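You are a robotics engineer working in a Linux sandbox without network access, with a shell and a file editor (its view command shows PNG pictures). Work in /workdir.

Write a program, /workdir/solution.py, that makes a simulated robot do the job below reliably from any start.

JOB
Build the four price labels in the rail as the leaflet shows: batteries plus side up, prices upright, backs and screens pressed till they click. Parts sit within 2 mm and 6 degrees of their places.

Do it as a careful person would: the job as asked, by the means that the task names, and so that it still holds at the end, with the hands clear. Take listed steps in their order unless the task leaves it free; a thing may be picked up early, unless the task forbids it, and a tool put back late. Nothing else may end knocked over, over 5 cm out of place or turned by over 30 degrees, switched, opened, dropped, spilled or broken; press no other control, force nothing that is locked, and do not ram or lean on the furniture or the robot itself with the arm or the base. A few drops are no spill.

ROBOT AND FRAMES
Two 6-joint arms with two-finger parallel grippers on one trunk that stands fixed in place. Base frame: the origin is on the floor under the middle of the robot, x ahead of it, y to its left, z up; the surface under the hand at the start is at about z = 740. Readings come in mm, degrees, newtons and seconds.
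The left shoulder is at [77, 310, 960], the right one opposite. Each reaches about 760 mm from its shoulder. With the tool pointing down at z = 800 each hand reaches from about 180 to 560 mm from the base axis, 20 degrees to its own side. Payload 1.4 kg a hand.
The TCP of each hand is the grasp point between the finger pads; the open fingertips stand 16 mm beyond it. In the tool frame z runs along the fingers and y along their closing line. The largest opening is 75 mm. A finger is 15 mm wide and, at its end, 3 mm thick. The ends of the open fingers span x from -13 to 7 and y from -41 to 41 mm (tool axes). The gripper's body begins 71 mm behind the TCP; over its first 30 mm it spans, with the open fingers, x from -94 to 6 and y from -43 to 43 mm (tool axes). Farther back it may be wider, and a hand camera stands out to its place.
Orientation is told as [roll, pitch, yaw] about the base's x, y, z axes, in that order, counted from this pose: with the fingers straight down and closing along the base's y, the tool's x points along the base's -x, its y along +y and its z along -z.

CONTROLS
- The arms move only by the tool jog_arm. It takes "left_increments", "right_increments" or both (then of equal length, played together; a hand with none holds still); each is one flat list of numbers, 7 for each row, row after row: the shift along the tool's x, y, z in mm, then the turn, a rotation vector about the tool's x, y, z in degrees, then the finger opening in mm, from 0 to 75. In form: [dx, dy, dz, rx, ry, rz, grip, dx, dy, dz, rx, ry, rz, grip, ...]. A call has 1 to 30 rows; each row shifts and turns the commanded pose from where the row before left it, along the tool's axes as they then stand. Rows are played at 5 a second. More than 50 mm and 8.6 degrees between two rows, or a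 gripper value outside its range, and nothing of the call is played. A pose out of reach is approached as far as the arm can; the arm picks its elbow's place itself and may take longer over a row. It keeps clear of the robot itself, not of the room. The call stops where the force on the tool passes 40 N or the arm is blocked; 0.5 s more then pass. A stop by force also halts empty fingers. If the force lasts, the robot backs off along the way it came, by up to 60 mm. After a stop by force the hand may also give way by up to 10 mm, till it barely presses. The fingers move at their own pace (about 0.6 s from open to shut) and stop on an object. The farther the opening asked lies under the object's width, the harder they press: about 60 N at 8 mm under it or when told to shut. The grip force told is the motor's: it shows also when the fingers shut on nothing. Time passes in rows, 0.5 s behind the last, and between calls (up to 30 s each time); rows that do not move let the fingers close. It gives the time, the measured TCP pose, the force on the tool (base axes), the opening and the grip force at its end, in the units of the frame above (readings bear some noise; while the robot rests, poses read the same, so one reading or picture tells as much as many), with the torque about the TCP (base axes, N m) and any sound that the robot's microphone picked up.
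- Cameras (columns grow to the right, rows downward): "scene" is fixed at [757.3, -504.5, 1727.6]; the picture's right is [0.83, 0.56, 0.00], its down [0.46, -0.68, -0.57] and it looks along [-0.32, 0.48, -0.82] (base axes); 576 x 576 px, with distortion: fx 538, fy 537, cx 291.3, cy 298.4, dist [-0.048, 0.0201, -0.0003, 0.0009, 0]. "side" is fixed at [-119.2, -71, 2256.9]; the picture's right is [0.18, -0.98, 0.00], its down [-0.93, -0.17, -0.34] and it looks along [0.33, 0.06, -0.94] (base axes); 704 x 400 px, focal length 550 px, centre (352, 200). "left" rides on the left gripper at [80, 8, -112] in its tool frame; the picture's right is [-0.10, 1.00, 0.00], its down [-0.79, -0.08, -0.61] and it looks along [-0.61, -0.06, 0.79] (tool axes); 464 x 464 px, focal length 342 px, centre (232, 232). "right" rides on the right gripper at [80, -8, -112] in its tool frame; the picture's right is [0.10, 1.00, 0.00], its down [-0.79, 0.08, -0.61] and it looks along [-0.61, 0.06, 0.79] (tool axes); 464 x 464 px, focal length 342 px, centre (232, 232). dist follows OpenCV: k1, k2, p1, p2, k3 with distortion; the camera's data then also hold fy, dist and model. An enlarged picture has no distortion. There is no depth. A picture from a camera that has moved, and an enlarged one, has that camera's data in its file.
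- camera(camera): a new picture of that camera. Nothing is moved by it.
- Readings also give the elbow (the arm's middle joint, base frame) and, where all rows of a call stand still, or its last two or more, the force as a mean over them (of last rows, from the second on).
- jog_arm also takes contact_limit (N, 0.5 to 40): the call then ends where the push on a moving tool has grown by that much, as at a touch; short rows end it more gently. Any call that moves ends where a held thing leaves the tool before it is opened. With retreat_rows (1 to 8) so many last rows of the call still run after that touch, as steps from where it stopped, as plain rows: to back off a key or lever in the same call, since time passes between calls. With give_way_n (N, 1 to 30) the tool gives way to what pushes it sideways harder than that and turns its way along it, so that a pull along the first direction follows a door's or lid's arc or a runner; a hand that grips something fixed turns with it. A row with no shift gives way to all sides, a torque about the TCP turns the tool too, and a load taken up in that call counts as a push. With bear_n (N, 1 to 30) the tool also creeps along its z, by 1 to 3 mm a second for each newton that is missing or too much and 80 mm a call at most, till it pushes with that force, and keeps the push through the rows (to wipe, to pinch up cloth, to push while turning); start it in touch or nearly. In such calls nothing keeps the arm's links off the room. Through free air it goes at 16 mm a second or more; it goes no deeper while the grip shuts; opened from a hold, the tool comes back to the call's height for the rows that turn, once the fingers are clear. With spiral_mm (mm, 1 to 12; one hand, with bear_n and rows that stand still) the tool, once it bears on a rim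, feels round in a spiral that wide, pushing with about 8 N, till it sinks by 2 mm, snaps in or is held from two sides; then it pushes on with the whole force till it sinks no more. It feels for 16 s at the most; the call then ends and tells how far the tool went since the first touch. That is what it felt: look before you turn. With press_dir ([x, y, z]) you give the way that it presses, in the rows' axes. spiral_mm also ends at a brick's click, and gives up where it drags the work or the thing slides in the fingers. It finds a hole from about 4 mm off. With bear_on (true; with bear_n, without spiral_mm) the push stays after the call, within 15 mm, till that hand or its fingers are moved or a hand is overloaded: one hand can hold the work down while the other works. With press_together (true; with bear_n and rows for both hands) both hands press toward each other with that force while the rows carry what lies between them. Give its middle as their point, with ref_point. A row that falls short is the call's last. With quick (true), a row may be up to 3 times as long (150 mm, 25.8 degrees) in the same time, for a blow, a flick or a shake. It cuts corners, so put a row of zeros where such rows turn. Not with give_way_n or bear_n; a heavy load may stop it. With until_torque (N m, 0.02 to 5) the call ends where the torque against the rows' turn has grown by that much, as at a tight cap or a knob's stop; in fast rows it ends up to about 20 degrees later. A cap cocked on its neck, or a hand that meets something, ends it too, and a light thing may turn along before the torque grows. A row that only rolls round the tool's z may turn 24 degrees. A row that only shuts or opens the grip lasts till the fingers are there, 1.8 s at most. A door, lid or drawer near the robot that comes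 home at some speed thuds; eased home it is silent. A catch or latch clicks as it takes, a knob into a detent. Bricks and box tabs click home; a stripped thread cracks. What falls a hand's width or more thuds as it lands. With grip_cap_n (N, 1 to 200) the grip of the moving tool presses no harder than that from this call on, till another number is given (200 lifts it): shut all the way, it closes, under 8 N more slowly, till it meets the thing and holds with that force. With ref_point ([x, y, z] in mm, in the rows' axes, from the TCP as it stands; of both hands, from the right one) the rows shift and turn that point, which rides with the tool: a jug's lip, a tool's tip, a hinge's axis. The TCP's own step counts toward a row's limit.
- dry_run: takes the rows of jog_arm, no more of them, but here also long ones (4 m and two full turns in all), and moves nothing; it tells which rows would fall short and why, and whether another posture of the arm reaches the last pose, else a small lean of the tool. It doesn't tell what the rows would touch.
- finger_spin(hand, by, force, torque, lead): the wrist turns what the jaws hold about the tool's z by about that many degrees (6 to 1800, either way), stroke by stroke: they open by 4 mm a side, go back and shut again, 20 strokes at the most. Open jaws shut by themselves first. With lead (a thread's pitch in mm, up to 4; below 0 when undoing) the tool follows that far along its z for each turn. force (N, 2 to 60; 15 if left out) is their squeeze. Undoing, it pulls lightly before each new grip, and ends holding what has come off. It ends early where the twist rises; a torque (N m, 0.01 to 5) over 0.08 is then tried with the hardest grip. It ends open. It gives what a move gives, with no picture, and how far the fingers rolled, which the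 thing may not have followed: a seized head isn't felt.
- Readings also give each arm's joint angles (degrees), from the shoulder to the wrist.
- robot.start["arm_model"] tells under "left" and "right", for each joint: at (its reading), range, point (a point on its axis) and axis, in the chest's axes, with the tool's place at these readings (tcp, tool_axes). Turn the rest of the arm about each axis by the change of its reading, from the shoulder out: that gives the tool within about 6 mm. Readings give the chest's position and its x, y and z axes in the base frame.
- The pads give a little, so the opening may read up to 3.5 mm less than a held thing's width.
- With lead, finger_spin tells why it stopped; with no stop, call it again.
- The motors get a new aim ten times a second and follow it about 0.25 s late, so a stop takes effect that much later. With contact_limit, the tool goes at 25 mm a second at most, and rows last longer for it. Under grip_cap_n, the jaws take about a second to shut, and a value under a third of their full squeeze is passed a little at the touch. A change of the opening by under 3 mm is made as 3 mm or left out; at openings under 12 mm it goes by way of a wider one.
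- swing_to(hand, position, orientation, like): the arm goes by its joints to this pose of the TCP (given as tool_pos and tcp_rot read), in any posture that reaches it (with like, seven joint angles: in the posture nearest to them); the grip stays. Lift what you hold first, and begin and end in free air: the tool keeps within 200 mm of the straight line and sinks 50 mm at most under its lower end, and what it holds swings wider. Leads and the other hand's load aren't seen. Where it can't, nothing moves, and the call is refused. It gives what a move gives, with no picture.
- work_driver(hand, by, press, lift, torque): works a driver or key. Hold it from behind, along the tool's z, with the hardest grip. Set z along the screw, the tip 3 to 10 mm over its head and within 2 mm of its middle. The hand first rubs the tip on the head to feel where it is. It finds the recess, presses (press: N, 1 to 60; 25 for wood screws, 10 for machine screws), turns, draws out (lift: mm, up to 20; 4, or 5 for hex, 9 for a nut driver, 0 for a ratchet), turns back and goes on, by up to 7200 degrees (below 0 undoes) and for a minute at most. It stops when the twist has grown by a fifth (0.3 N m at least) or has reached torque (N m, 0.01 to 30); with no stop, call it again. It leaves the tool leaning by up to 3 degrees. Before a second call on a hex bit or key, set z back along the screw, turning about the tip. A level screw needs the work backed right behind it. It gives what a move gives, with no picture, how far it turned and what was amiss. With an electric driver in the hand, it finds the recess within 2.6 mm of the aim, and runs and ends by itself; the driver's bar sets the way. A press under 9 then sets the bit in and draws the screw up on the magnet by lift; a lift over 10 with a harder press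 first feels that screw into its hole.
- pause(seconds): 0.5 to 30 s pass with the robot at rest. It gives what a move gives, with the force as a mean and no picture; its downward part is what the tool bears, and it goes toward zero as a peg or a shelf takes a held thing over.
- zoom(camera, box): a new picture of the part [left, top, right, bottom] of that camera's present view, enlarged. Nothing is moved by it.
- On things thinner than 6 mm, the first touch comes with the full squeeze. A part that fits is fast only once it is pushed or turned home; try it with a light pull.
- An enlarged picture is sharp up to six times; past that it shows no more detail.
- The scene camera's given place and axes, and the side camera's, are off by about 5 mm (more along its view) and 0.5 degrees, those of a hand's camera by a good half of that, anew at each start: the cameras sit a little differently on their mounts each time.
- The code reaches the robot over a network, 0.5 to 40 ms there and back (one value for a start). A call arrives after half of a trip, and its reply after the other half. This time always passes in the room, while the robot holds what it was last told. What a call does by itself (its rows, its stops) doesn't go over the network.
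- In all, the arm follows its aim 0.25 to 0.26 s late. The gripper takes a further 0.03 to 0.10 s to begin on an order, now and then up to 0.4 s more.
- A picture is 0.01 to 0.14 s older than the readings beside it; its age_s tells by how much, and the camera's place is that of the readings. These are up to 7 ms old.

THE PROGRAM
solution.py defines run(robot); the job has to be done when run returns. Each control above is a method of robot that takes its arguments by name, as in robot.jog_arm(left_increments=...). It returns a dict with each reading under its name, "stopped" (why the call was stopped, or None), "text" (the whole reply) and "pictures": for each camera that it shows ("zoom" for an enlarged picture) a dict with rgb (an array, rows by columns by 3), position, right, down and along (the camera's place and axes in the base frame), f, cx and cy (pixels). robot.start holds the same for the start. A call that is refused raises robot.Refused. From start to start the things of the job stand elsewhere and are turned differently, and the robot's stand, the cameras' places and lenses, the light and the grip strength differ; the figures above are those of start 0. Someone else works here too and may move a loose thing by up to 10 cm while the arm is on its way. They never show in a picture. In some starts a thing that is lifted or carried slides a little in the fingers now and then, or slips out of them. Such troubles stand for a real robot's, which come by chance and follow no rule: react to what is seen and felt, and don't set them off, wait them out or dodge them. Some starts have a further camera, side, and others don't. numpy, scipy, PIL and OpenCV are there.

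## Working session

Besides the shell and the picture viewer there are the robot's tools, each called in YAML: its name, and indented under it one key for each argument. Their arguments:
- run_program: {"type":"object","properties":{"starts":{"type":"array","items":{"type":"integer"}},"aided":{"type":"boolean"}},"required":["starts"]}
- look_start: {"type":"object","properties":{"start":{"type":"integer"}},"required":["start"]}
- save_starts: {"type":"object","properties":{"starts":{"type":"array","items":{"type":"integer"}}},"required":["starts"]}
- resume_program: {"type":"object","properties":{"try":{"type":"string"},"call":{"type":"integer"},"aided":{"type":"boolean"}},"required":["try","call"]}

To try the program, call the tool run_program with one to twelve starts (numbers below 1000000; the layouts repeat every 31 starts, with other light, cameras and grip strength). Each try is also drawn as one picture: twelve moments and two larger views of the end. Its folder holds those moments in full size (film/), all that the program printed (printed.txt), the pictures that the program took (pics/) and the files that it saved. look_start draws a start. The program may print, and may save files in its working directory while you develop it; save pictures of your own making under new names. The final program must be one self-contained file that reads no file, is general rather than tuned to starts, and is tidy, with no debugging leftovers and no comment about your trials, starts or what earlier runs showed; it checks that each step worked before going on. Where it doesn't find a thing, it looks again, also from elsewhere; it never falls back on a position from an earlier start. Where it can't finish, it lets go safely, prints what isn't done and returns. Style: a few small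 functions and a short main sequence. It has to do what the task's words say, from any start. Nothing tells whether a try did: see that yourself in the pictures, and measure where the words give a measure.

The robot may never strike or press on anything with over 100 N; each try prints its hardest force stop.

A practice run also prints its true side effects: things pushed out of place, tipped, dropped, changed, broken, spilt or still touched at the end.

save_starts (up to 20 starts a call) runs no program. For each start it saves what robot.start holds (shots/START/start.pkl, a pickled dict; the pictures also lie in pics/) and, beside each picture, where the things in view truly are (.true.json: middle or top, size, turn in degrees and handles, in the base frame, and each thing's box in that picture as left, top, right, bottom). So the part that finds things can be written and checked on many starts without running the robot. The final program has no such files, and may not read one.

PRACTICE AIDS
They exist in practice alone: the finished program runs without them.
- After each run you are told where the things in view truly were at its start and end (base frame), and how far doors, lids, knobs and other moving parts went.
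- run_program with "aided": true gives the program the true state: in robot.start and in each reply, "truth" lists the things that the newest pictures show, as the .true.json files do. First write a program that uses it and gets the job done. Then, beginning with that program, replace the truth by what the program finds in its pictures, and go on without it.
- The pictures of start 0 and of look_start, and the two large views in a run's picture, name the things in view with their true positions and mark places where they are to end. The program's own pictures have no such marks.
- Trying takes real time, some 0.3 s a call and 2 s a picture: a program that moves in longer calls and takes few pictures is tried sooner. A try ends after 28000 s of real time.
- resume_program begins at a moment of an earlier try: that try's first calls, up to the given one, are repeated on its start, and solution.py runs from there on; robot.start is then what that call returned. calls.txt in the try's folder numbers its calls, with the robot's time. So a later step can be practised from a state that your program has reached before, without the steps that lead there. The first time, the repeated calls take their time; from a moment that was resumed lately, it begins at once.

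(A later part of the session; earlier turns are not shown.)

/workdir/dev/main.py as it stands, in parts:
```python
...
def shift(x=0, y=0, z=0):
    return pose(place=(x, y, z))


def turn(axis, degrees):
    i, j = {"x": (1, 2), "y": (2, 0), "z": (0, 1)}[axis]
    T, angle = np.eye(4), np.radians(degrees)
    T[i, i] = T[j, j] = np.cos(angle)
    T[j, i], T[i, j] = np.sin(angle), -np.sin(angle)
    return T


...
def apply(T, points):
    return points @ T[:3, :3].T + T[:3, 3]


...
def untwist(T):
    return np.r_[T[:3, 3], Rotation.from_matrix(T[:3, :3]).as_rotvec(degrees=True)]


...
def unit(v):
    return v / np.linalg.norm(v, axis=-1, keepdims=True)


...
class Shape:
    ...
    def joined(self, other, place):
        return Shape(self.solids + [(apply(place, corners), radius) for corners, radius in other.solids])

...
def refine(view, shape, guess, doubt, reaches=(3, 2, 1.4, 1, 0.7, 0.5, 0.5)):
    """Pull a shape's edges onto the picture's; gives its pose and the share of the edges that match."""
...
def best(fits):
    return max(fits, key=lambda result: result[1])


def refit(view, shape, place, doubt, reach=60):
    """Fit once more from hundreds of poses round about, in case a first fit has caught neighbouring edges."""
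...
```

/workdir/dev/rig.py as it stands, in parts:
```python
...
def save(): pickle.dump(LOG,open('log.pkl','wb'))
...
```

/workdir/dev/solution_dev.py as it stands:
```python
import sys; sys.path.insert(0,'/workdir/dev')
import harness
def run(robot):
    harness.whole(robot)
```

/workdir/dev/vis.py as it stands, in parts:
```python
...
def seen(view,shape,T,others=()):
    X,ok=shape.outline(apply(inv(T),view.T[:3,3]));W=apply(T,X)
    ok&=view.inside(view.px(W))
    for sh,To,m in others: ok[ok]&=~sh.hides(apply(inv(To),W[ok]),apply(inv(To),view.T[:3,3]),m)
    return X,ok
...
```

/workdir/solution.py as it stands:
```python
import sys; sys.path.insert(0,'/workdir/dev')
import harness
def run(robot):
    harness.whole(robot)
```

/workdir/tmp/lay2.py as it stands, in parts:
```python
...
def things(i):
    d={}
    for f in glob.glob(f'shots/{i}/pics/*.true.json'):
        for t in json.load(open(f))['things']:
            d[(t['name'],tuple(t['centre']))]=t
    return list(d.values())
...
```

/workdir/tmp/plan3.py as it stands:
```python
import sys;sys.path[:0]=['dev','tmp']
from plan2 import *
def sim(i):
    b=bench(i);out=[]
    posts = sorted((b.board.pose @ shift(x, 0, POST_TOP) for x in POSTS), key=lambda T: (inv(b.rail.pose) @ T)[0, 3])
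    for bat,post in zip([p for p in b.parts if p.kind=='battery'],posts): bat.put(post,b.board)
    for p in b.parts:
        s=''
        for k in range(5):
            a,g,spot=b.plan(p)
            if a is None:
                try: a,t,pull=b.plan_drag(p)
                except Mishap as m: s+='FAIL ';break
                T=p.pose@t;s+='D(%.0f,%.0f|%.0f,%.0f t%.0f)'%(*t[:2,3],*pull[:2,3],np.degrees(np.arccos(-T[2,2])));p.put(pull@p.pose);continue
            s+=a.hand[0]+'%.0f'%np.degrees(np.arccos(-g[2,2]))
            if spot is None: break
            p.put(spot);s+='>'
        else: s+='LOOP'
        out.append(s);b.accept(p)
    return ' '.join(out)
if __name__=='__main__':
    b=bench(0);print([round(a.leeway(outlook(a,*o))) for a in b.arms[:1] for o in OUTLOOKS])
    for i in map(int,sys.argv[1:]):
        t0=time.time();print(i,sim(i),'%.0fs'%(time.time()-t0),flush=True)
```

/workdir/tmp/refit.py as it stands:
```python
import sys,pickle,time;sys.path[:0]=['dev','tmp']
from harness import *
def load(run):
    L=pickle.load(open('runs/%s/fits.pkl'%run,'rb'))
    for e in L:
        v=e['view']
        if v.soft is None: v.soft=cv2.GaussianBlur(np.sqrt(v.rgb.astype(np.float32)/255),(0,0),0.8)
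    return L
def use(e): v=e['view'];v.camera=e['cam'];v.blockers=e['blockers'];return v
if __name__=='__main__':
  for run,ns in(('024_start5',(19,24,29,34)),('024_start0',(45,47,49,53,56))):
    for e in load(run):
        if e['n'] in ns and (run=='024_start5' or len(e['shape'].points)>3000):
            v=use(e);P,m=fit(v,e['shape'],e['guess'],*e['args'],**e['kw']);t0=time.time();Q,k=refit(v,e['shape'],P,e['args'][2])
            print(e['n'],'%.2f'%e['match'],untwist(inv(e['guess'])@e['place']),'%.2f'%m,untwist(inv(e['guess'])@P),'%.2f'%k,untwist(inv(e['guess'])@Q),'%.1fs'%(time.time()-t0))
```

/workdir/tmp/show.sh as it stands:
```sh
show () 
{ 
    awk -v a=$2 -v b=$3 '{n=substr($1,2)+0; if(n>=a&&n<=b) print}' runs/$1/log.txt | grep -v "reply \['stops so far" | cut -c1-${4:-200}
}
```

```bash
cd /workdir; export OMP_NUM_THREADS=1 OPENBLAS_NUM_THREADS=1; (python tmp/plan3.py $(seq 0 15) > tmp/p1.txt &  python tmp/plan3.py $(seq 16 30) > tmp/p2.txt; wait); cat tmp/p1.txt tmp/p2.txt | grep -E "D\(|FAIL|LOOP" | cut -c1-230; grep -h "start\b\|yellow label back" runs/031_start118/printed.txt | head -3; python - <<'E'
import sys;sys.path[:0]=['dev','tmp']
from lay2 import things
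print([(t['name'],t['centre'],t['yaw']) for t in things(25) if 'yellow' in t['name']])
E
```

```text
0 l20 l30 l0 l0 r0 l0 l0 l0 r20>r0 r10 D(2,6|140,0 t20)r30 r0>l0 12s
5 l10 l30 r0 l0>r0 l30 r30 r20 r10 r30 r10 r10 D(5,8|-121,70 t40)r0 25s
6 l10 l30 D(-1,6|138,-24 t20)l0 l10 r0 r20 l10 l0 r0 r0 D(-2,-7|-140,0 t30)r20 r0>l0 9s
8 l0 D(3,9|-132,-48 t40)l30 l10 l20 l10 l20 l30 r30 r10>l0 r10>l0 l10 r0>r10 19s
10 D(1,-4|-121,70 t20)l0 l0 l20 l0>r0 l10 r0 r0 r0 r0>r0 r0 r0 r0 10s
13 l0 l0 l10 l10>r0 l0 l0 l20 r20 D(-3,-6|-140,0 t30)r0>l0 r20 r10>r0 r0 12s
16 l20 l10 l0 D(1,-7|-132,-48 t30)l0 l40 l30 l20 l0 r0 r10 r0>l0 D(9,0|-140,0 t40)r10>l0 21s
18 l0 l20 l0>r0 r0 r30>l0 r20 r20 r0 r10>l0 r0>l20 r0 D(-8,6|-138,24 t40)r20>r0 29s
20 l0 l0 D(-4,-5|-138,-24 t30)l0 l20 l0 l20 r20 r0 l10 r0>l0 r10>l0 r0>r0 11s
22 l0 l0 l10 l30 l0 l0 l0 r20 r0>l0 r0>l0 l10 D(6,5|-140,0 t30)r10 11s
24 l10>r0 l40 l20 l10 r0 r20 r20 r30 r0 D(-12,-0|-138,24 t50)r30 r10 r20 13s
25 D(-0,4|-107,-90 t20)l0 l10 l30 D(5,8|-138,-24 t40)l0>r0 l30 l40 r30 r30 r0>l0 r20 r20 r0 45s
27 l20 l0 l30 l0 r0 r0 l0 l0 r0 D(-1,3|140,0 t10)r0 r40>l0 r30 13s
29 D(-2,7|-138,24 t30)l0 l10 l0>r0 r0 l10 l30 l30 r30 r0>l0 r0>l10 r10 r40 38s
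[('yellow label back', [724.0, 360.0, 751.0], 118.0), ('yellow label screen', [488.0, -282.0, 746.0], -133.0)]
```

```bash
cd /workdir; cp dev/solution_dev.py solution.py
```

```text
(no output)
```

run_program:
  starts: [118,96,110,122]
  aided: true

```text
start 118: the program ran to its end; ended at 584 s after 306 calls; force stops 0; side effects: none; picture: runs/032_start118/film.png
truly, at the start (base frame, mm): label rail middle [471.0, -8.0, 751.0], turned -90.0 degrees; coin battery middle [606.0, 71.0, 759.0], turned -95.0 degrees; coin battery middle [600.0, 11.0, 759.0], turned -95.0 degrees; coin battery middle [595.0, -49.0, 759.0], turned -95.0 degrees; coin battery middle [589.0, -109.0, 759.0], turned -95.0 degrees; green label back middle [547.0, 461.0, 751.0], turned 108.0 degrees; green label screen middle [516.0, -386.0, 746.0], turned 110.0 degrees; white label back middle [519.0, 299.0, 751.0], turned 73.0 degrees; white label screen middle [497.0, -489.0, 746.0], turned -108.0 degrees; red label back middle [296.0, 444.0, 751.0], turned 63.0 degrees; red label screen middle [299.0, -67.0, 746.0], turned 98.0 degrees; yellow label back middle [724.0, 360.0, 751.0], turned 118.0 degrees; yellow label screen middle [488.0, -282.0, 746.0], turned -133.0 degrees; battery board middle [598.0, -19.0, 748.0], turned -95.0 degrees
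truly, at the end (base frame, mm): label rail middle [471.0, -8.0, 751.0], turned -90.0 degrees; coin battery middle [471.0, 142.0, 774.0], turned -166.0 degrees; coin battery middle [627.0, 18.0, 747.0], turned -92.0 degrees; coin battery middle [595.0, -49.0, 759.0], turned -95.0 degrees; coin battery middle [589.0, -109.0, 759.0], turned -95.0 degrees; green label back middle [471.0, 142.0, 767.0], turned 90.0 degrees; green label screen middle [516.0, -386.0, 746.0], turned 110.0 degrees; white label back middle [471.0, 38.0, 767.0], turned -90.0 degrees; white label screen middle [497.0, -489.0, 746.0], turned -108.0 degrees; red label back middle [471.0, -60.0, 767.0], turned 90.0 degrees; red label screen middle [299.0, -67.0, 746.0], turned 98.0 degrees; yellow label back middle [471.0, -152.0, 767.0], turned 90.0 degrees; yellow label screen middle [488.0, -282.0, 746.0], turned -133.0 degrees
61:review back; 64:press; 106:red back is not where it was expected.; 108:review back; 137:drag; 212:fingers missed white battery.; 217:review battery; 259:white battery is not found.; 261:review battery; 305:white battery is not found.; 305:Not built in: white battery, red battery, yellow battery, green screen | 129 pictures, 698 s

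start 96: the program ran to its end; ended at 751 s after 397 calls; force stops 0; side effects: none; picture: runs/032_start96/film.png
truly, at the start (base frame, mm): label rail middle [471.0, -58.0, 751.0], turned -90.0 degrees; coin battery middle [594.0, 85.0, 759.0], turned -92.0 degrees; coin battery middle [592.0, 25.0, 759.0], turned -92.0 degrees; coin battery middle [591.0, -35.0, 759.0], turned -92.0 degrees; coin battery middle [589.0, -95.0, 759.0], turned -92.0 degrees; green label back middle [583.0, 232.0, 751.0], turned 178.0 degrees; green label screen middle [305.0, -79.0, 746.0], turned 8.0 degrees; white label back middle [469.0, 416.0, 751.0], turned -86.0 degrees; white label screen middle [533.0, -347.0, 746.0], turned 6.0 degrees; red label back middle [604.0, 360.0, 751.0], turned 166.0 degrees; red label screen middle [445.0, -444.0, 746.0], turned 136.0 degrees; yellow label back middle [457.0, 243.0, 751.0], turned -160.0 degrees; yellow label screen middle [311.0, -306.0, 746.0], turned 128.0 degrees; battery board middle [591.0, -5.0, 748.0], turned -92.0 degrees; leaflet middle [746.0, -124.0, 873.0], turned -88.0 degrees
truly, at the end (base frame, mm): label rail middle [471.0, -58.0, 751.0], turned -90.0 degrees; coin battery middle [471.0, 92.0, 774.0], turned -154.0 degrees; coin battery middle [471.0, -12.0, 774.0], turned -152.0 degrees; coin battery middle [451.0, -119.0, 763.0], turned -106.0 degrees; coin battery middle [590.0, -96.0, 759.0], turned -92.0 degrees; green label back middle [471.0, 92.0, 767.0], turned 89.0 degrees; green label screen middle [305.0, -79.0, 746.0], turned 8.0 degrees; white label back middle [471.0, -12.0, 767.0], turned 90.0 degrees; white label screen middle [533.0, -347.0, 746.0], turned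 6.0 degrees; red label back middle [491.0, -109.0, 772.0], turned -87.0 degrees; red label screen middle [445.0, -444.0, 746.0], turned 136.0 degrees; yellow label back middle [471.0, -202.0, 767.0], turned -91.0 degrees; yellow label screen middle [311.0, -306.0, 746.0], turned 128.0 degrees
167:white battery is not seen in fingers.; 208:review battery; 227:review battery; 247:review battery; 269:review battery; 292:review battery; 302:fingers missed red battery.; 307:review battery; 351:red battery is not found.; 353:review battery; 396:red battery is not found.; 396:Not built in: red battery, yellow battery, green screen, white screen, | 145 pictures, 896 s

start 110: the program ran to its end; ended at 610 s after 306 calls; force stops 0; side effects: none; picture: runs/032_start110/film.png
truly, at the start (base frame, mm): label rail middle [474.0, -102.0, 751.0], turned -90.0 degrees; coin battery middle [574.0, 22.0, 759.0], turned -97.0 degrees; coin battery middle [567.0, -38.0, 759.0], turned -97.0 degrees; coin battery middle [559.0, -97.0, 759.0], turned -97.0 degrees; coin battery middle [552.0, -157.0, 759.0], turned -97.0 degrees; green label back middle [534.0, 176.0, 751.0], turned -168.0 degrees; green label screen middle [575.0, -423.0, 746.0], turned -4.0 degrees; white label back middle [346.0, 243.0, 751.0], turned -30.0 degrees; white label screen middle [312.0, -82.0, 746.0], turned 172.0 degrees; red label back middle [637.0, 229.0, 751.0], turned 174.0 degrees; red label screen middle [539.0, -540.0, 746.0], turned -158.0 degrees; yellow label back middle [572.0, 388.0, 751.0], turned 157.0 degrees; yellow label screen middle [430.0, -430.0, 746.0], turned -62.0 degrees; battery board middle [563.0, -68.0, 748.0], turned -97.0 degrees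; leaflet middle [745.0, -140.0, 873.0], turned -79.0 degrees
truly, at the end (base frame, mm): label rail middle [474.0, -102.0, 751.0], turned -90.0 degrees; coin battery middle [474.0, 47.0, 774.0], turned -136.0 degrees; coin battery middle [474.0, -56.0, 774.0], turned 0.0 degrees; coin battery middle [473.0, -154.0, 774.0], turned -135.0 degrees; coin battery middle [473.0, -246.0, 774.0], turned -105.0 degrees; green label back middle [474.0, 48.0, 767.0], turned 90.0 degrees; green label screen middle [474.0, 48.0, 777.0], turned -90.0 degrees; white label back middle [474.0, -56.0, 767.0], turned -90.0 degrees; white label screen middle [474.0, -56.0, 777.0], turned -90.0 degrees; red label back middle [474.0, -154.0, 767.0], turned -91.0 degrees; red label screen middle [474.0, -154.0, 777.0], turned -90.0 degrees; yellow label back middle [474.0, -246.0, 767.0], turned 89.0 degrees; yellow label screen middle [474.0, -246.0, 777.0], turned -91.0 degrees
 | 89 pictures, 729 s

start 122: the program ran to its end; ended at 670 s after 324 calls; force stops 0; side effects: none; picture: runs/032_start122/film.png
truly, at the start (base frame, mm): label rail middle [466.0, -13.0, 751.0], turned -92.0 degrees; coin battery middle [558.0, 131.0, 759.0], turned -81.0 degrees; coin battery middle [567.0, 72.0, 759.0], turned -81.0 degrees; coin battery middle [577.0, 13.0, 759.0], turned -81.0 degrees; coin battery middle [587.0, -46.0, 759.0], turned -81.0 degrees; green label back middle [635.0, 394.0, 751.0], turned 78.0 degrees; green label screen middle [348.0, -218.0, 746.0], turned -115.0 degrees; white label back middle [534.0, 332.0, 751.0], turned -4.0 degrees; white label screen middle [509.0, -258.0, 746.0], turned 1.0 degrees; red label back middle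 [297.0, 176.0, 751.0], turned -144.0 degrees; red label screen middle [475.0, -429.0, 746.0], turned 177.0 degrees; yellow label back middle [328.0, -4.0, 751.0], turned -74.0 degrees; yellow label screen middle [622.0, -321.0, 746.0], turned 122.0 degrees; battery board middle [572.0, 42.0, 748.0], turned -81.0 degrees
truly, at the end (base frame, mm): label rail middle [466.0, -13.0, 751.0], turned -92.0 degrees; coin battery middle [471.0, 138.0, 774.0], turned -47.0 degrees; coin battery middle [468.0, 33.0, 774.0], turned -107.0 degrees; coin battery middle [464.0, -64.0, 774.0], turned -139.0 degrees; coin battery middle [461.0, -157.0, 774.0], turned -20.0 degrees; green label back middle [471.0, 137.0, 767.0], turned -93.0 degrees; green label screen middle [471.0, 137.0, 777.0], turned -93.0 degrees; white label back middle [468.0, 33.0, 767.0], turned -92.0 degrees; white label screen middle [468.0, 33.0, 777.0], turned -92.0 degrees; red label back middle [464.0, -65.0, 767.0], turned -93.0 degrees; red label screen middle [464.0, -65.0, 777.0], turned -93.0 degrees; yellow label back middle [461.0, -157.0, 767.0], turned -92.0 degrees; yellow label screen middle [461.0, -157.0, 777.0], turned -93.0 degrees
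38:drag | 97 pictures, 800 s
```

```bash
cd /workdir; source tmp/show.sh; show 032_start118 203 220 170; echo; show 032_start96 158 232 170
```

```text
[205 454] sight rail 0.67 [ 0. 0.7 1.9 -0. -0.1 0.1] err [ 0.1 -0.1 -0. 0.1 -1.6 -1.9 -3.7 -4.2 0.4]
[205 454] inspect True due 0 0.95 [0.2 0.1 0. 0. 0. 0. ] true [ 0. 0. 0. -76. 0.]
[205 454] PLAN white label's battery [598.1 10.4 756.6 -50.1] true [([471.0, 142.0, 774.0], -166.0, 0), ([600.0, 11.0, 759.0], -95.0, 0), ([595.0, -49.0, 759.0], -95.0, 0
[207 474] am [ 1.1 -1.9 0.4 0.5 0.4 -0.1]
[208 474] sight board 0.73 [-0.4 0.9 2. 0. 0. 0.2] err [ 0.2 0.1 0. 0.1 -1.5 -1.8 -3.2 -4.4 1. ]
[208 474] on base white label's battery 0.64 [-1.5 0.2 -0. -0. 0. 0. ]
[209 478] am [ 1.5 -1.1 1.8 0.1 0.2 -0.1]
[210 480] am [-1.2 -0.7 -0.7 -0.1 -0.2 0.1]
[211 483] am [ 0.3 0.5 -0.2 0.2 -0. -0. ]
[212 484] grip 0.0
[212 484] !! Mishap: the fingers missed the white label's battery.
[215 488] scan scene []
[216 488] scan side []
[217 488] review white label's battery
[219 493] am [-0.6 -0.4 -0.4 -0.3 0.1 0.2]
[220 493] sight rail 0.73 [ 0.6 -0.6 -1.1 -0.2 0. -0.3] err [ 0.1 0.1 0. 0. -1.6 -1.9 -3.3 -4.3 1.1]
[220 493] inspect False due 0 0.16 [-0.2 -0. -0. -0. 0. -0. ] true [-104. 0. 0. -76. 0.]
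[220 493] scan scene []

[160 338] sight rail 0.61 [-0.1 -0.3 2.1 -0.3 0. 0. ] err [ 0.3 -0. 0.2 0. 1. 4.1 6.6 2. 1.5]
[160 338] inspect True due 0 0.93 [ 0. 0.2 0. 0. -0. 0. ] true [ 0. 0. 0. -64. 0.]
[160 338] PLAN white label's battery [598.7 26.2 757.6 -31.9] true [([471.0, 92.0, 774.0], -154.0, 0), ([592.0, 25.0, 759.0], -92.0, 0), ([591.0, -35.0, 759.0], -92.0, 0)
[162 360] am [2.3 1.1 2.2 0. 0.6 0.3]
[163 360] sight board 0.64 [-0.2 1.1 -0.8 -0. -0. -0.2] err [ 0.4 -0.1 0.2 0.1 0.9 4. 6.7 1.7 1.2]
[163 360] on base white label's battery 0.65 [-0.9 -0.1 -0. 0. -0. -0. ]
[164 364] am [1.8 0.6 0.3 0.1 0.3 0. ]
[165 366] am [ 0.3 -0. 0.3 0.1 0.1 -0.1]
[166 368] grip 22.8
[167 368] !! Mishap: the white label's battery is not seen in the fingers.
[169 375] push 3 off [-2.2 -1.2 -2.6 -0.3 -0.2 0.7] F [0.3, 0.2, 8.3]
[172 378] PLAN white label's battery [390. 0. 740. -90.] true [([471.0, 92.0, 774.0], -154.0, 0), ([383.0, -6.0, 743.0], -150.0, 0), ([592.0, -36.0, 759.0], -92.0, 0), ([
[175 394] am [-0.1 1. 0. -0.2 -0.2 0.1]
[176 394] sight white label's battery 0.68 [ 3.5 -1.7 1.8 0. 0. 0. ] err [-0.4 0.2 0.1 3.4 1.3 0.8 17.5 7.2 -0.5]
[177 396] am [-0.3 -0.3 0.7 -0.2 -0.1 -0.1]
[178 398] grip 22.8
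[179 398] held 0.77 [ 4.1 -0.1 15.9 -15.7 0. -179.3] over seat [ -7.3 -85.6 -30.9 0.2 0.4 0.6] true [ -6. -87. -31. -60. 0.]
[181 403] am [ 1.1 0.1 -0.1 -0. 0.2 0.1]
[182 403] held same [ 4.1 -0.1 15.9 -15.7 0. -179.3] over seat [ 1.2 -0.2 20. -0.1 -0.2 -0.1] true [ 3. -2. 19. -61. 1.]
[182 403] sight rail 0.63 [-4.7 2.2 -2.3 0.5 0.9 -0.1] err [-0.2 0.1 -0. 3.8 1.4 0.9 18. 6.2 -1.4]
[183 408] am [-0.2 0.3 0.3 -0.1 0.3 0. ]
[184 408] held same [ 4.1 -0.1 15.9 -15.7 0. -179.3] over seat [-0.2 -0.3 8.7 -0.1 -0.3 -0. ] true [ -3. 0. 6. -61. 0.]
[184 408] sight rail 0.64 [ 0.4 0.1 0.2 0. -0.2 0. ] err [-0.2 0.1 0. 3.9 1.5 0.9 18.4 6.4 -1.3]
[185 411] push 3 off [ 0.2 0.1 -2.7 -0.2 -0.1 0.5] F [2.3, 2.2, 8.7]
[189 414] sight rail 0.48 [-0.8 0.9 3.4 0.3 -0.3 0.1] err [-0.2 0.2 0.1 3.8 1.5 1. 18.9 6.6 -0.5]
[189 414] inspect True due 0 0.63 [ 0.2 -0.1 -0. -0. 0. 0. ] true [ 0. 0. 0. -62. 0.]
[189 414] PLAN red label's battery [ 595.7 -34. 756.8 -152.1] true [([471.0, 92.0, 774.0], -154.0, 0), ([471.0, -12.0, 774.0], -152.0, 0), ([592.0, -36.0, 759.0], -92.0, 
[191 422] am [ 3. -0.4 0.3 -0.1 0.3 -0. ]
[192 422] sight board 0.58 [-0.2 -3.3 0.3 -0. 0. -0.6] err [-0.1 0.3 0.1 3.8 1.4 0.9 19.4 6.2 -0.3]
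[192 422] on base red label's battery 0.57 [ 0.8 -0.8 -0. -0. 0. -0. ]
[193 426] am [-0.1 0.4 0.2 0. -0. 0. ]
[194 427] grip 22.4
[195 427] held 0.55 [ 7.6 -0.8 16.7 -46.6 -0. -173.9] over seat [-73.2 118.4 -16.8 -0.3 0.2 -62.1] true [-98. 0. 0. -62. 0.]
[197 433] am [-1.9 -2.4 -2. 0.4 0.1 -0.3]
[198 435] am [ 0.1 -0.2 -0.9 0.2 0.3 -0.2]
[199 435] held same [ 7.6 -0.8 16.7 -46.6 -0. -173.9] over seat [ 0.6 0.3 20.7 0.3 -0.3 0. ] true [-3. 0. 23. 61. 1.]
[199 435] sight rail 0.52 [-0.3 -2.1 -5. -0.8 0.1 0. ] err [-0.2 0.6 0.1 3.3 1.4 0.8 18.2 6.2 2.7]
[200 441] am [ 0.1 -1.2 0.1 0. 0.1 0.2]
[201 441] held same [ 7.6 -0.8 16.7 -46.6 -0. -173.9] over seat [ 0.1 1.2 8.9 -0. -0.1 -0.2] true [-5. 1. 6. 61. 0.]
[201 441] sight rail 0.51 [ 0.1 -0.3 0.8 -0.2 0. 0.2] err [-0.2 0.6 0.2 3.2 1.5 0.7 17.4 6.4 3.2]
[202 445] am [ 0.4 0.1 -0.1 0. 0.1 0. ]
[203 445] held same [ 7.6 -0.8 16.7 -46.6 -0. -173.9] over seat [ 0.5 -0.1 8.9 0. -0.1 -0. ] true [-4. -1. 6. 62. 0.]
[203 445] sight rail 0.52 [ 0.1 -0. -0.6 0.1 0. -0.2] err [-0.2 0.5 0.2 3.1 1.5 0.7 17.2 6.4 3.4]
[204 448] push 3 off [-2.7 1. -5.2 -0.3 -1. 0.6] F [0.4, -0.2, 8.6]
[208 451] sight rail 0.53 [-0.1 0.5 3. 0.2 -0. 0.1] err [-0.2 0.4 0.2 3.3 1.5 0.7 17.4 6.6 1.7]
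[208 451] inspect False due 0 0.35 [ 0.2 -0.1 -0.1 0. -0. 0. ] true [-4. -2. -1. 62. 16.]
[208 451] review red label's battery
[210 460] am [-1.7 1.8 2.4 -0.4 -0.6 -0.1]
[211 460] sight rail 0.65 [ 0.7 -0.1 -2.4 -0.1 -0.2 0.2] err [-0.2 0.2 0.1 3.5 1.6 0.8 17.6 6.7 0.7]
[211 460] inspect False due 0 0.09 [ 0. -0.2 -0. -0. -0. -0. ] true [-4. -2. -1. 62. 16.]
[211 460] PLAN red label's battery [ 473.4 -103.5 774. -90.3] true [([471.0, 92.0, 774.0], -154.0, 0), ([471.0, -12.0, 774.0], -152.0, 0), ([469.0, -106.0, 777.0], -28.0,
[213 467] am [ 0.1 -0.7 -0.7 0.2 0. 0.2]
[214 467] sight rail 0.62 [-0.6 0.7 0.6 0.2 0.1 -0.1] err [-0.2 0.2 0.1 3.6 1.5 0.8 17.6 6.6 0.5]
[214 467] on base red label's battery 0.64 [-0.3 0. 0. -0. 0. -0. ]
[215 472] am [ 0.2 -0.1 0.7 -0. 0. 0.1]
[216 473] grip 23.2
[217 473] held 0.53 [ 3.2 0.2 14.7 -0. -0. 180. ] over seat [-4.2 -0.7 3.5 0.2 1.9 -0.3] true [-4. 0. -1. 62. 17.]
[218 475] reply ['heard: pop']
[219 477] am [-0.8 0.6 0.8 -0. -0.3 -0.2]
[220 477] held same [ 3.2 0.2 14.7 -0. -0. 180. ] over seat [-0.9 -0.5 19.2 -0. 0.3 0.2] true [-1. 0. 14. 63. 15.]
[220 477] sight rail 0.58 [ 0.3 -0.3 -0.8 -0.6 -0.1 -0.1] err [-0.1 0.2 0.1 3.5 1.6 0.8 17.4 6.2 0.3]
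[221 482] am [-0.2 0. -0.4 -0.3 0.2 -0.2]
[222 482] held 0.5 [ 3.2 0.2 14.7 -0. -0. 180. ] over seat [-0.2 -0.1 9.4 -0.3 -0.2 0.2] true [ 0. 1. 4. 62. 14.]
[222 482] sight rail 0.55 [ 0.1 -0.3 0.5 0.1 -0.1 0.1] err [-0.1 0.1 0.1 3.5 1.6 0.9 17.2 6. 0.2]
[223 485] push 3 off [-1.6 -0.2 -4.5 -0.2 -0.4 0.3] F [1.4, 1.1, 9.7]
[227 488] sight rail 0.52 [ 0.8 0.3 3.4 0.2 -0.1 0.1] err [-0.1 0.2 0.1 3.4 1.6 0.9 17.1 5.9 0.3]
[227 488] inspect False due 1 0.12 [-0.1 -0. 0. 0. 0. -0. ] true [-1. 0. 3. 61. 7.]
[227 488] review red label's battery
[229 495] am [-0.2 1. 0.7 0.1 0.1 -0.1]
[230 495] sight rail 0.51 [-0.6 0.4 -2.7 -0. -0. 0. ] err [-0.1 0.2 0.1 3.4 1.5 0.9 17.1 5.7 0.2]
[230 495] inspect False due 1 0.24 [-0.2 0.1 0. 0. 0. -0. ] true [-1. 0. 3. 61. 7.]
[230 495] PLAN red label's battery [ 476. -105.9 774.8 -85.2] true [([471.0, 92.0, 774.0], -154.0, 0), ([471.0, -12.0, 774.0], -152.0, 0), ([471.0, -109.0, 779.0], -29.0,
[232 502] am [ 0.2 -1.4 -2.1 -0. 0.1 0.2]
```

```bash
cd /workdir; python tmp/ov.py 032_start96 3 464 163 167 184 192 195 203; cp tmp/m.png tmp/m1.png; python tmp/ov.py 032_start118 3 464 186 208 205; python -c "
from PIL import Image;import numpy as np
Image.fromarray(np.vstack([np.array(Image.open(f)) for f in('tmp/m1.png','tmp/m.png')])).save('tmp/m.png')" ; source tmp/show.sh; show 032_start118 183 203 170
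```

```text
[185 415] am [ 7.4 1.1 6.2 -0. 0.9 0.4]
[186 418] am [ 3.5 0.7 2.9 -0. 0.4 0. ]
[187 420] am [-1.5 0.3 -0.3 0.1 -0.1 -0.2]
[188 420] sight board 0.66 [-5.7 3.3 -0.2 -0. 0. 0.1] err [ 0.3 -0.2 -0. 0.3 -1.1 -1.7 -3.3 -3.8 -0.7]
[188 420] on base green label's battery 0.71 [-0.7 0.3 -0. -0. 0. 0. ]
[189 424] am [ 0.3 2.6 0.5 -0.3 -0.1 -0.3]
[190 426] am [ 0.7 1.1 0.6 0.1 0.2 -0.2]
[191 429] am [-1.8 1.1 -0.9 -0.2 -0.2 -0.1]
[192 430] grip 22.2
[193 430] held 0.65 [ 6.8 -0.1 17.4 0. 30. 0. ] over seat [ 69. 134.9 -14. 0.9 0.1 69.4] true [ 70. 136. -14. -6. 0.]
[195 437] am [-1.4 -0.9 -0.4 0. 0.1 0.4]
[196 437] held 0.42 [ 6.8 0.4 17.4 -0. 30. 0. ] over seat [ 1.1 -0.4 21.1 0.2 0.1 -0.3] true [ 2. -1. 20. -76. 4.]
[196 437] sight rail 0.65 [ 0. -1.2 0.4 -0.1 -0.6 -0.5] err [ 0.2 -0.1 -0. 0.2 -1.3 -1.8 -3.5 -4. 0.4]
[197 443] am [-0.9 2.1 -0.7 0.1 -0. 0.1]
[198 445] am [ 0.5 -1.4 0.1 -0.2 -0.1 0.1]
[199 448] am [ 0.2 0.7 0.2 -0.1 -0. 0.1]
[200 448] held same [ 6.8 0.4 17.4 -0. 30. 0. ] over seat [-0.1 0.7 8.8 0.1 -0. 0. ] true [ 1. 0. 7. -76. 5.]
[200 448] sight rail 0.66 [-0.4 0.1 0.1 -0. 0. 0. ] err [ 0.2 0. -0. 0.1 -1.4 -1.9 -3.7 -4.2 1.1]
[201 451] push 3 off [-0.3 0.3 -0.8 -0.1 0.2 0.3] F [-1.5, 0.5, 7.1]Traceback (most recent call last):
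  File "/workdir/tmp/ov.py", line 16, in <module>
    E=[e for e in L if e['n']==n];sc=size/E[0]['view'].rgb.shape[0];im=draw(E[0],sc);best={}
                                          ~^^^
IndexError: list index out of range
```

View /workdir/tmp/m.png

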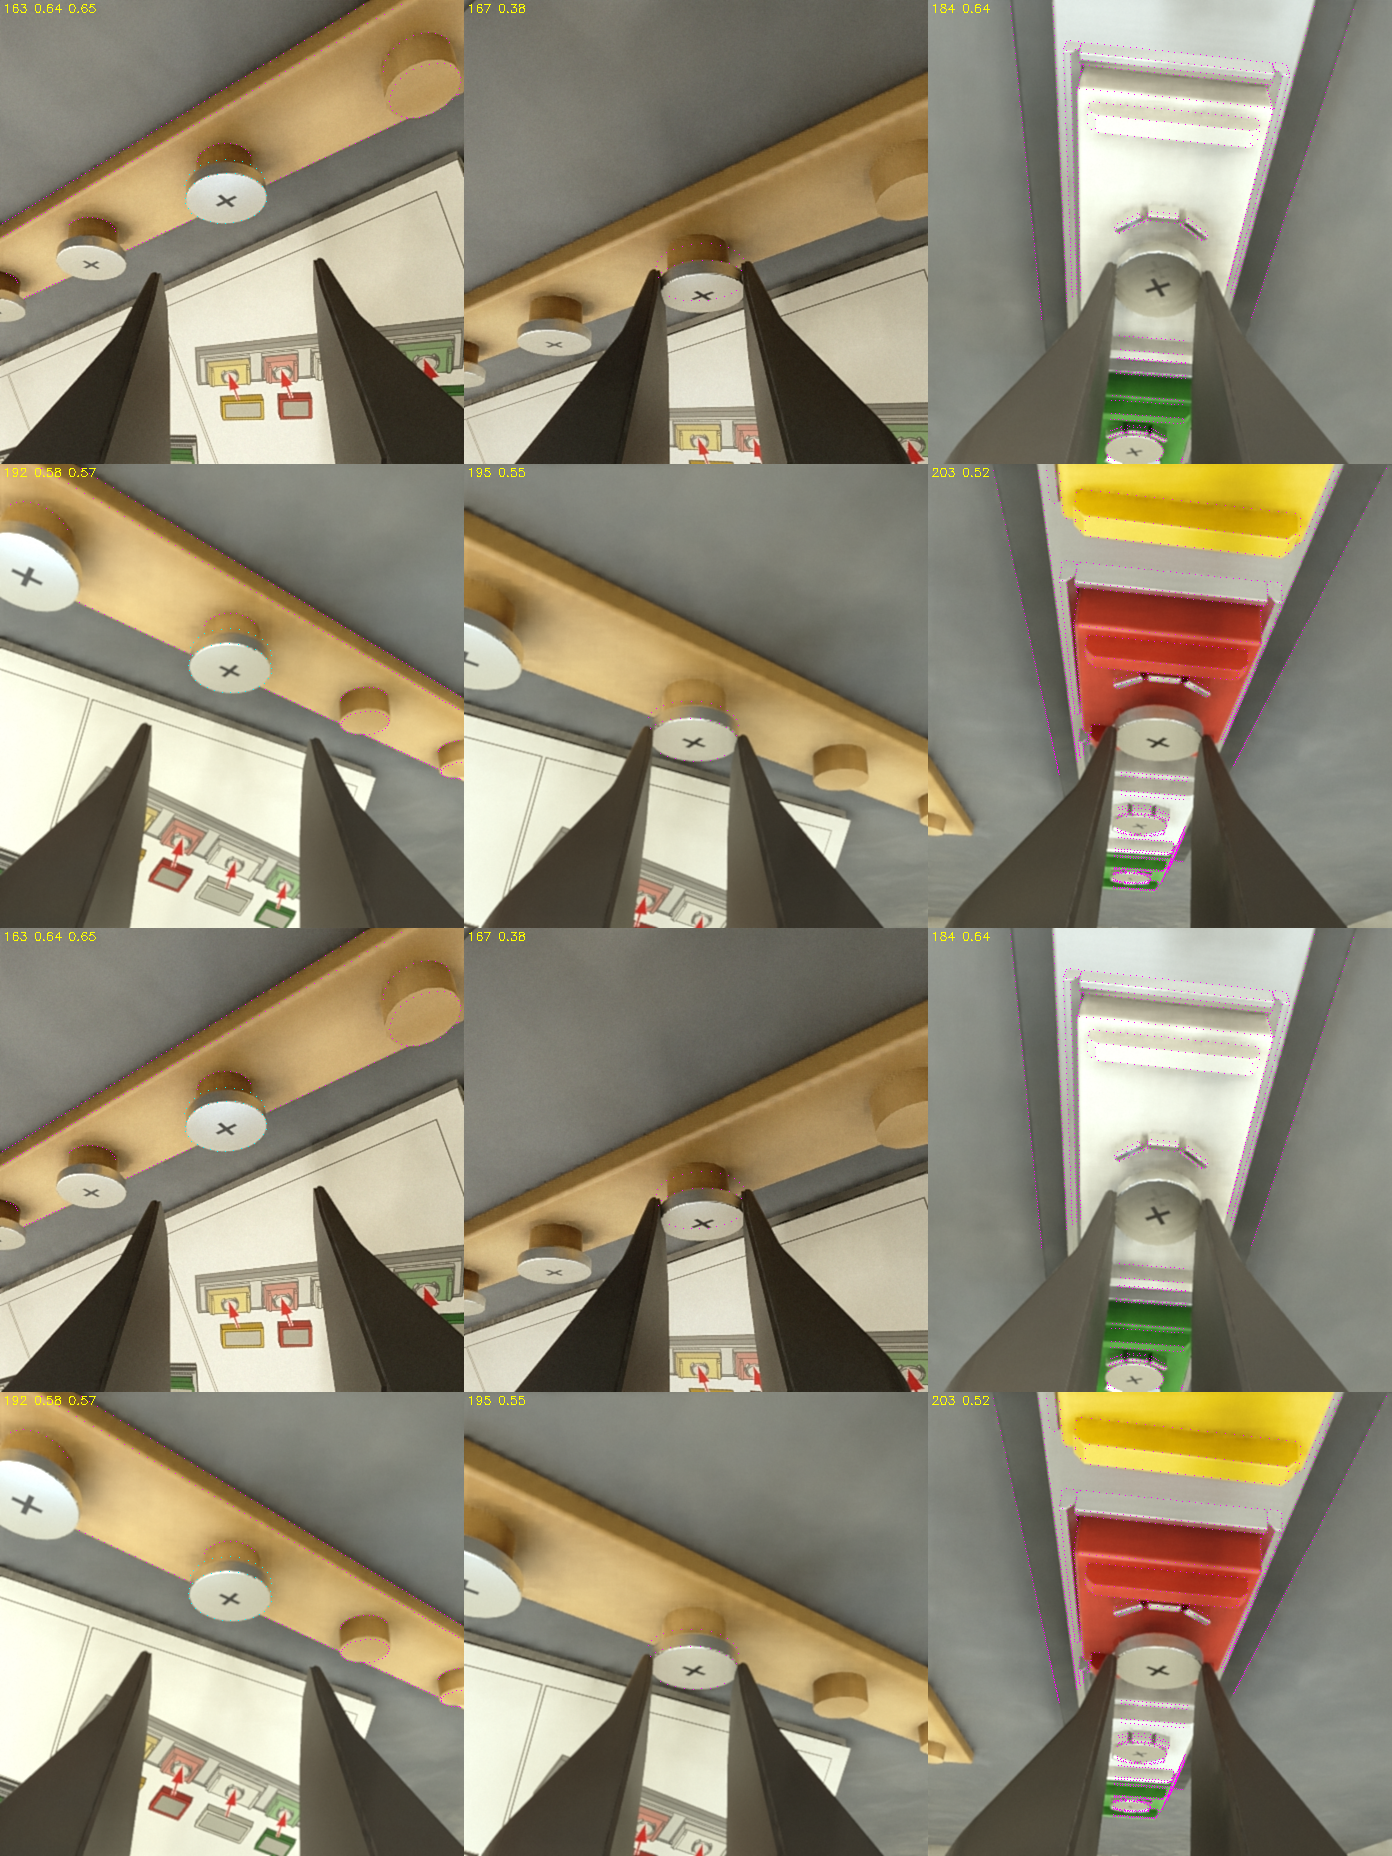

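```bash
cd /workdir; cat > tmp/batset.py <<'E'
"""board sightings, with the error along the line of sight that showed later at the seat"""
import sys,os;os.environ['OMP_NUM_THREADS']=os.environ['OPENBLAS_NUM_THREADS']='1';sys.path[:0]=['dev','tmp']
from refit import *
cv2.setNumThreads(1)
def tp(t): return shift(t['centre'][0],t['centre'][1],t['foot_top_z'][0])@turn('z',t['yaw'])
def prep(e):
    v=use(e);v.soft=cv2.GaussianBlur(np.sqrt(v.rgb.astype(np.float32)/255),(0,0),0.8);return v
def kind(e):
    c=e['shape'].corners.max(0);return 'board' if c[0]==125 else 'battery' if c[0]<13 and c[2]==5 else 'rail' if c[0]==200 else 'other'
def one(run):
    L=pickle.load(open('runs/%s/fits.pkl'%run,'rb'));out=[];cur=None;rail=None;seen=set()
    for e in L:
        for t in e['truth'] or []:
            if t['name']=='label rail': rail=t
        k=kind(e)
        if k=='board' and e['args'][0]==30 and len(e['args'][1])>5 and e['args'][2][0]==8: cur=dict(run=run,board=e,errs=[]);out.append(cur)
        elif k=='battery' and cur and e['n']==cur['board']['n']: cur['bat']=e
        elif k=='battery' and cur and 'held' not in cur and e['n']<cur['board']['n']+6: cur['held']=e
        elif k=='battery' and e['args'] and e['args'][0]==30: cur=None
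        elif k=='rail' and cur and e['blockers'][-1][2]==1 and e['n'] not in seen:
            seen.add(e['n']);sh,held,_=e['blockers'][-1]
            if sh.corners[:,2].max()>6: cur=None;continue
            col=min(LABELS,key=lambda c:abs((inv(e['guess'])@held)[0,3]-LABELS[c][1]));S=shift(LABELS[col][1],0,31)
            t=min([t for t in e['truth'] if t['name']=='coin battery'],key=lambda t:np.linalg.norm(t['centre']-held[:3,3]))
            true=apply(inv(tp(rail)@S),np.array(t['centre'],float))-(0,0,2.5)
            v=prep(e);d=(8,8,8,1.5,1.5,4);a=fit(v,e['shape'],e['guess'],*e['args'][:2],d);P,m=best([a,refit(v,e['shape'],a[0],d)]);v.soft=None
            err=apply(inv(P@S),held[:3,3])-true;ray=unit(apply(inv(P@S),held[:3,3])-apply(inv(P@S),e['cam'][:3,3]))
            cur['errs'].append(np.r_[err@ray,np.linalg.norm(err-ray*(err@ray)),m,ray[2]])
        elif k=='rail' and cur and cur['errs'] and e['n'] not in seen: cur=None
    return [c for c in out if 'bat' in c]
if __name__=='__main__':
    from multiprocessing import Pool
    with Pool(2) as p: R=sum(p.map(one,[r for r in sorted(os.listdir('runs')) if r[:3] in sys.argv[1:]]),[])
    pickle.dump(R,open('tmp/batset.pkl','wb'));print(len(R))
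E
time python tmp/batset.py 031 032
cat > tmp/bat2.py <<'E'
import sys;sys.path[:0]=['dev','tmp']
from batset import *
R=pickle.load(open('tmp/batset.pkl','rb'))
def one(c):
    e,b=c['board'],c['bat'];v=prep(e);B=use(b).camera;old=apply(inv(B),b['place'][:3,3]);v=use(e)
    x=min(POSTS,key=lambda x:np.linalg.norm(apply(e['guess'],np.array([x,0,17]))-b['place'][:3,3]))
    riders=[k for k in e['blockers'] if k[0].corners[:,0].max()<13 and k[0].corners[:,2].max()==5 and abs((inv(e['guess'])@k[1])[1,3])<5]
    sh=e['shape']
    for k in riders: sh=sh.joined(k[0],shift(min(POSTS,key=lambda p:abs(p-(inv(e['guess'])@k[1])[0,3])),0,17))
    out=[]
    for shape,d,bl in((e['shape'],(8,8,8,1.5,1.5,4),e['blockers']),(sh,(8,8,8,.03,.03,4),None),(sh,(8,8,8,1.5,1.5,4),None)):
        v.blockers=bl or [k for k in e['blockers'] if k[0] is not e['shape'] and not any(k is r for r in riders)]
        a=fit(v,shape,e['guess'],*e['args'][:2],d);P,m=best([a,refit(v,shape,a[0],d)])
        new=apply(inv(v.camera)@P,np.array([x,0,17]));out.append(np.r_[np.linalg.norm(new)-np.linalg.norm(old),m,untwist(inv(e['guess'])@P)[3:5]])
    Q,m=refine(v,b['shape'],P@shift(x,0,17),(4,4,4,.03,.03,.03),(1,.7,.5,.5));out.append(np.r_[np.linalg.norm(apply(inv(v.camera),Q[:3,3]))-np.linalg.norm(old),m,0,0])
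    return out
from multiprocessing import Pool
with Pool(2) as p: O=np.array(p.map(one,R))
E=np.array([np.mean(c['errs'],0) if c['errs'] else [np.nan]*4 for c in R])
for c,o,e in zip(R,O,E):
    if not abs(e[0])<1.7 or abs(e[0]+o[2,0])>1.7: print(c['run'],c['board']['n'],'err %.1f perp %.1f down %.1f |'%(e[0],e[1],e[3]),' | '.join('%.1f %.2f %s'%(e[0]+k[0],k[1],k[2:]) for k in o[:3]),'%.1f'%(e[0]+o[3,0]),'%.1f'%o[2,0])
print('old %.2f %.2f'%(np.nanmean(E[:,0]),np.nanstd(E[:,0])),*['| %.2f %.2f m%.2f'%(np.nanmean(E[:,0]+O[:,j,0]),np.nanstd(E[:,0]+O[:,j,0]),O[:,j,1].mean()) for j in range(4)])
E
time python tmp/bat2.py
```

```text
41
031_start107 154 err -2.3 perp 1.3 down -0.5 | 0.8 0.85 [-1.   0.7] | -0.8 0.72 [-0.  0.] | 1.7 0.81 [-1.4  0.7] 1.7 4.0
031_start110 201 err -0.6 perp 0.9 down -0.5 | 0.5 0.77 [-1. -0.] | 0.4 0.66 [-0. -0.] | 1.7 0.76 [-1.4  0.2] 1.6 2.4
031_start111 140 err nan perp nan down nan | nan 0.79 [-0.9 -0. ] | nan 0.68 [-0. -0.] | nan 0.76 [-1.  -0.6] nan 2.5
031_start122 172 err -0.3 perp 0.9 down -0.6 | 2.9 0.82 [-1.2  0.7] | 0.8 0.72 [-0.  0.] | 3.1 0.78 [-1.4  0.8] 4.2 3.4
031_start96 161 err -2.6 perp 0.4 down -0.5 | -0.1 0.77 [-0.7  0.5] | -1.4 0.70 [-0.  0.] | 0.7 0.76 [-1.   0.5] 0.9 3.3
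031_start96 178 err -2.9 perp 0.4 down -0.5 | 0.8 0.75 [-1.3  1.2] | -2.0 0.66 [-0.  0.] | 0.7 0.74 [-1.2  1. ] 0.9 3.6
031_start96 218 err -3.2 perp 0.8 down -0.5 | -0.0 0.78 [-1.8 -0.6] | -2.1 0.62 [-0. -0.] | -0.4 0.77 [-1.7 -0.5] -0.8 2.7
031_start96 238 err -2.3 perp 0.4 down -0.6 | 1.0 0.79 [-2.1 -0.4] | -1.7 0.67 [-0. -0.] | 0.5 0.79 [-1.8 -0.3] -0.1 2.8
031_start99 149 err -0.4 perp 0.3 down -0.6 | 4.3 0.66 [-2.  2.] | 1.0 0.66 [-0.  0.] | 1.8 0.80 [-0.7  1.9] 2.9 2.1
032_start110 145 err -1.9 perp 0.6 down -0.5 | 0.2 0.83 [-0.7  0.5] | -1.1 0.71 [-0.  0.] | 1.0 0.78 [-1.1  0.4] 1.4 2.9
032_start118 208 err nan perp nan down nan | nan 0.74 [-0.4  0.2] | nan 0.66 [0. 0.] | nan 0.69 [-1.6  0.5] nan 5.4
032_start122 149 err -1.7 perp 1.1 down -0.8 | -0.4 0.83 [ 1.5 -1. ] | -1.3 0.83 [ 0. -0.] | -1.1 0.84 [ 0.6 -0.1] -0.3 0.7
032_start122 184 err -2.0 perp 0.7 down -0.5 | 1.5 0.80 [-1.8  0.9] | -1.3 0.69 [-0.  0.] | 1.4 0.77 [-1.5  0.7] 2.4 3.3
032_start96 145 err -2.7 perp 0.3 down -0.5 | -0.0 0.76 [-1.   0.2] | -1.1 0.68 [-0.  0.] | 1.0 0.77 [-1.4  0.3] 1.2 3.7
032_start96 163 err nan perp nan down nan | nan 0.75 [-2.1  0.3] | nan 0.61 [-0. -0.] | nan 0.75 [-1.9  0.1] nan 3.5
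032_start96 192 err -5.0 perp 1.2 down -0.5 | 2.1 0.80 [-2.8 -0.5] | -1.6 0.58 [-0. -0.] | 0.4 0.77 [-2.  -0.5] 0.4 5.5
old -1.06 1.23 | 0.94 1.23 m0.79 | -0.35 0.87 m0.70 | 0.73 0.80 m0.77 | 1.28 1.00 m0.73
real	1m41.630s
user	2m32.709s
sys	0m7.586s

real	1m38.895s
user	2m28.473s
sys	0m9.909s
```

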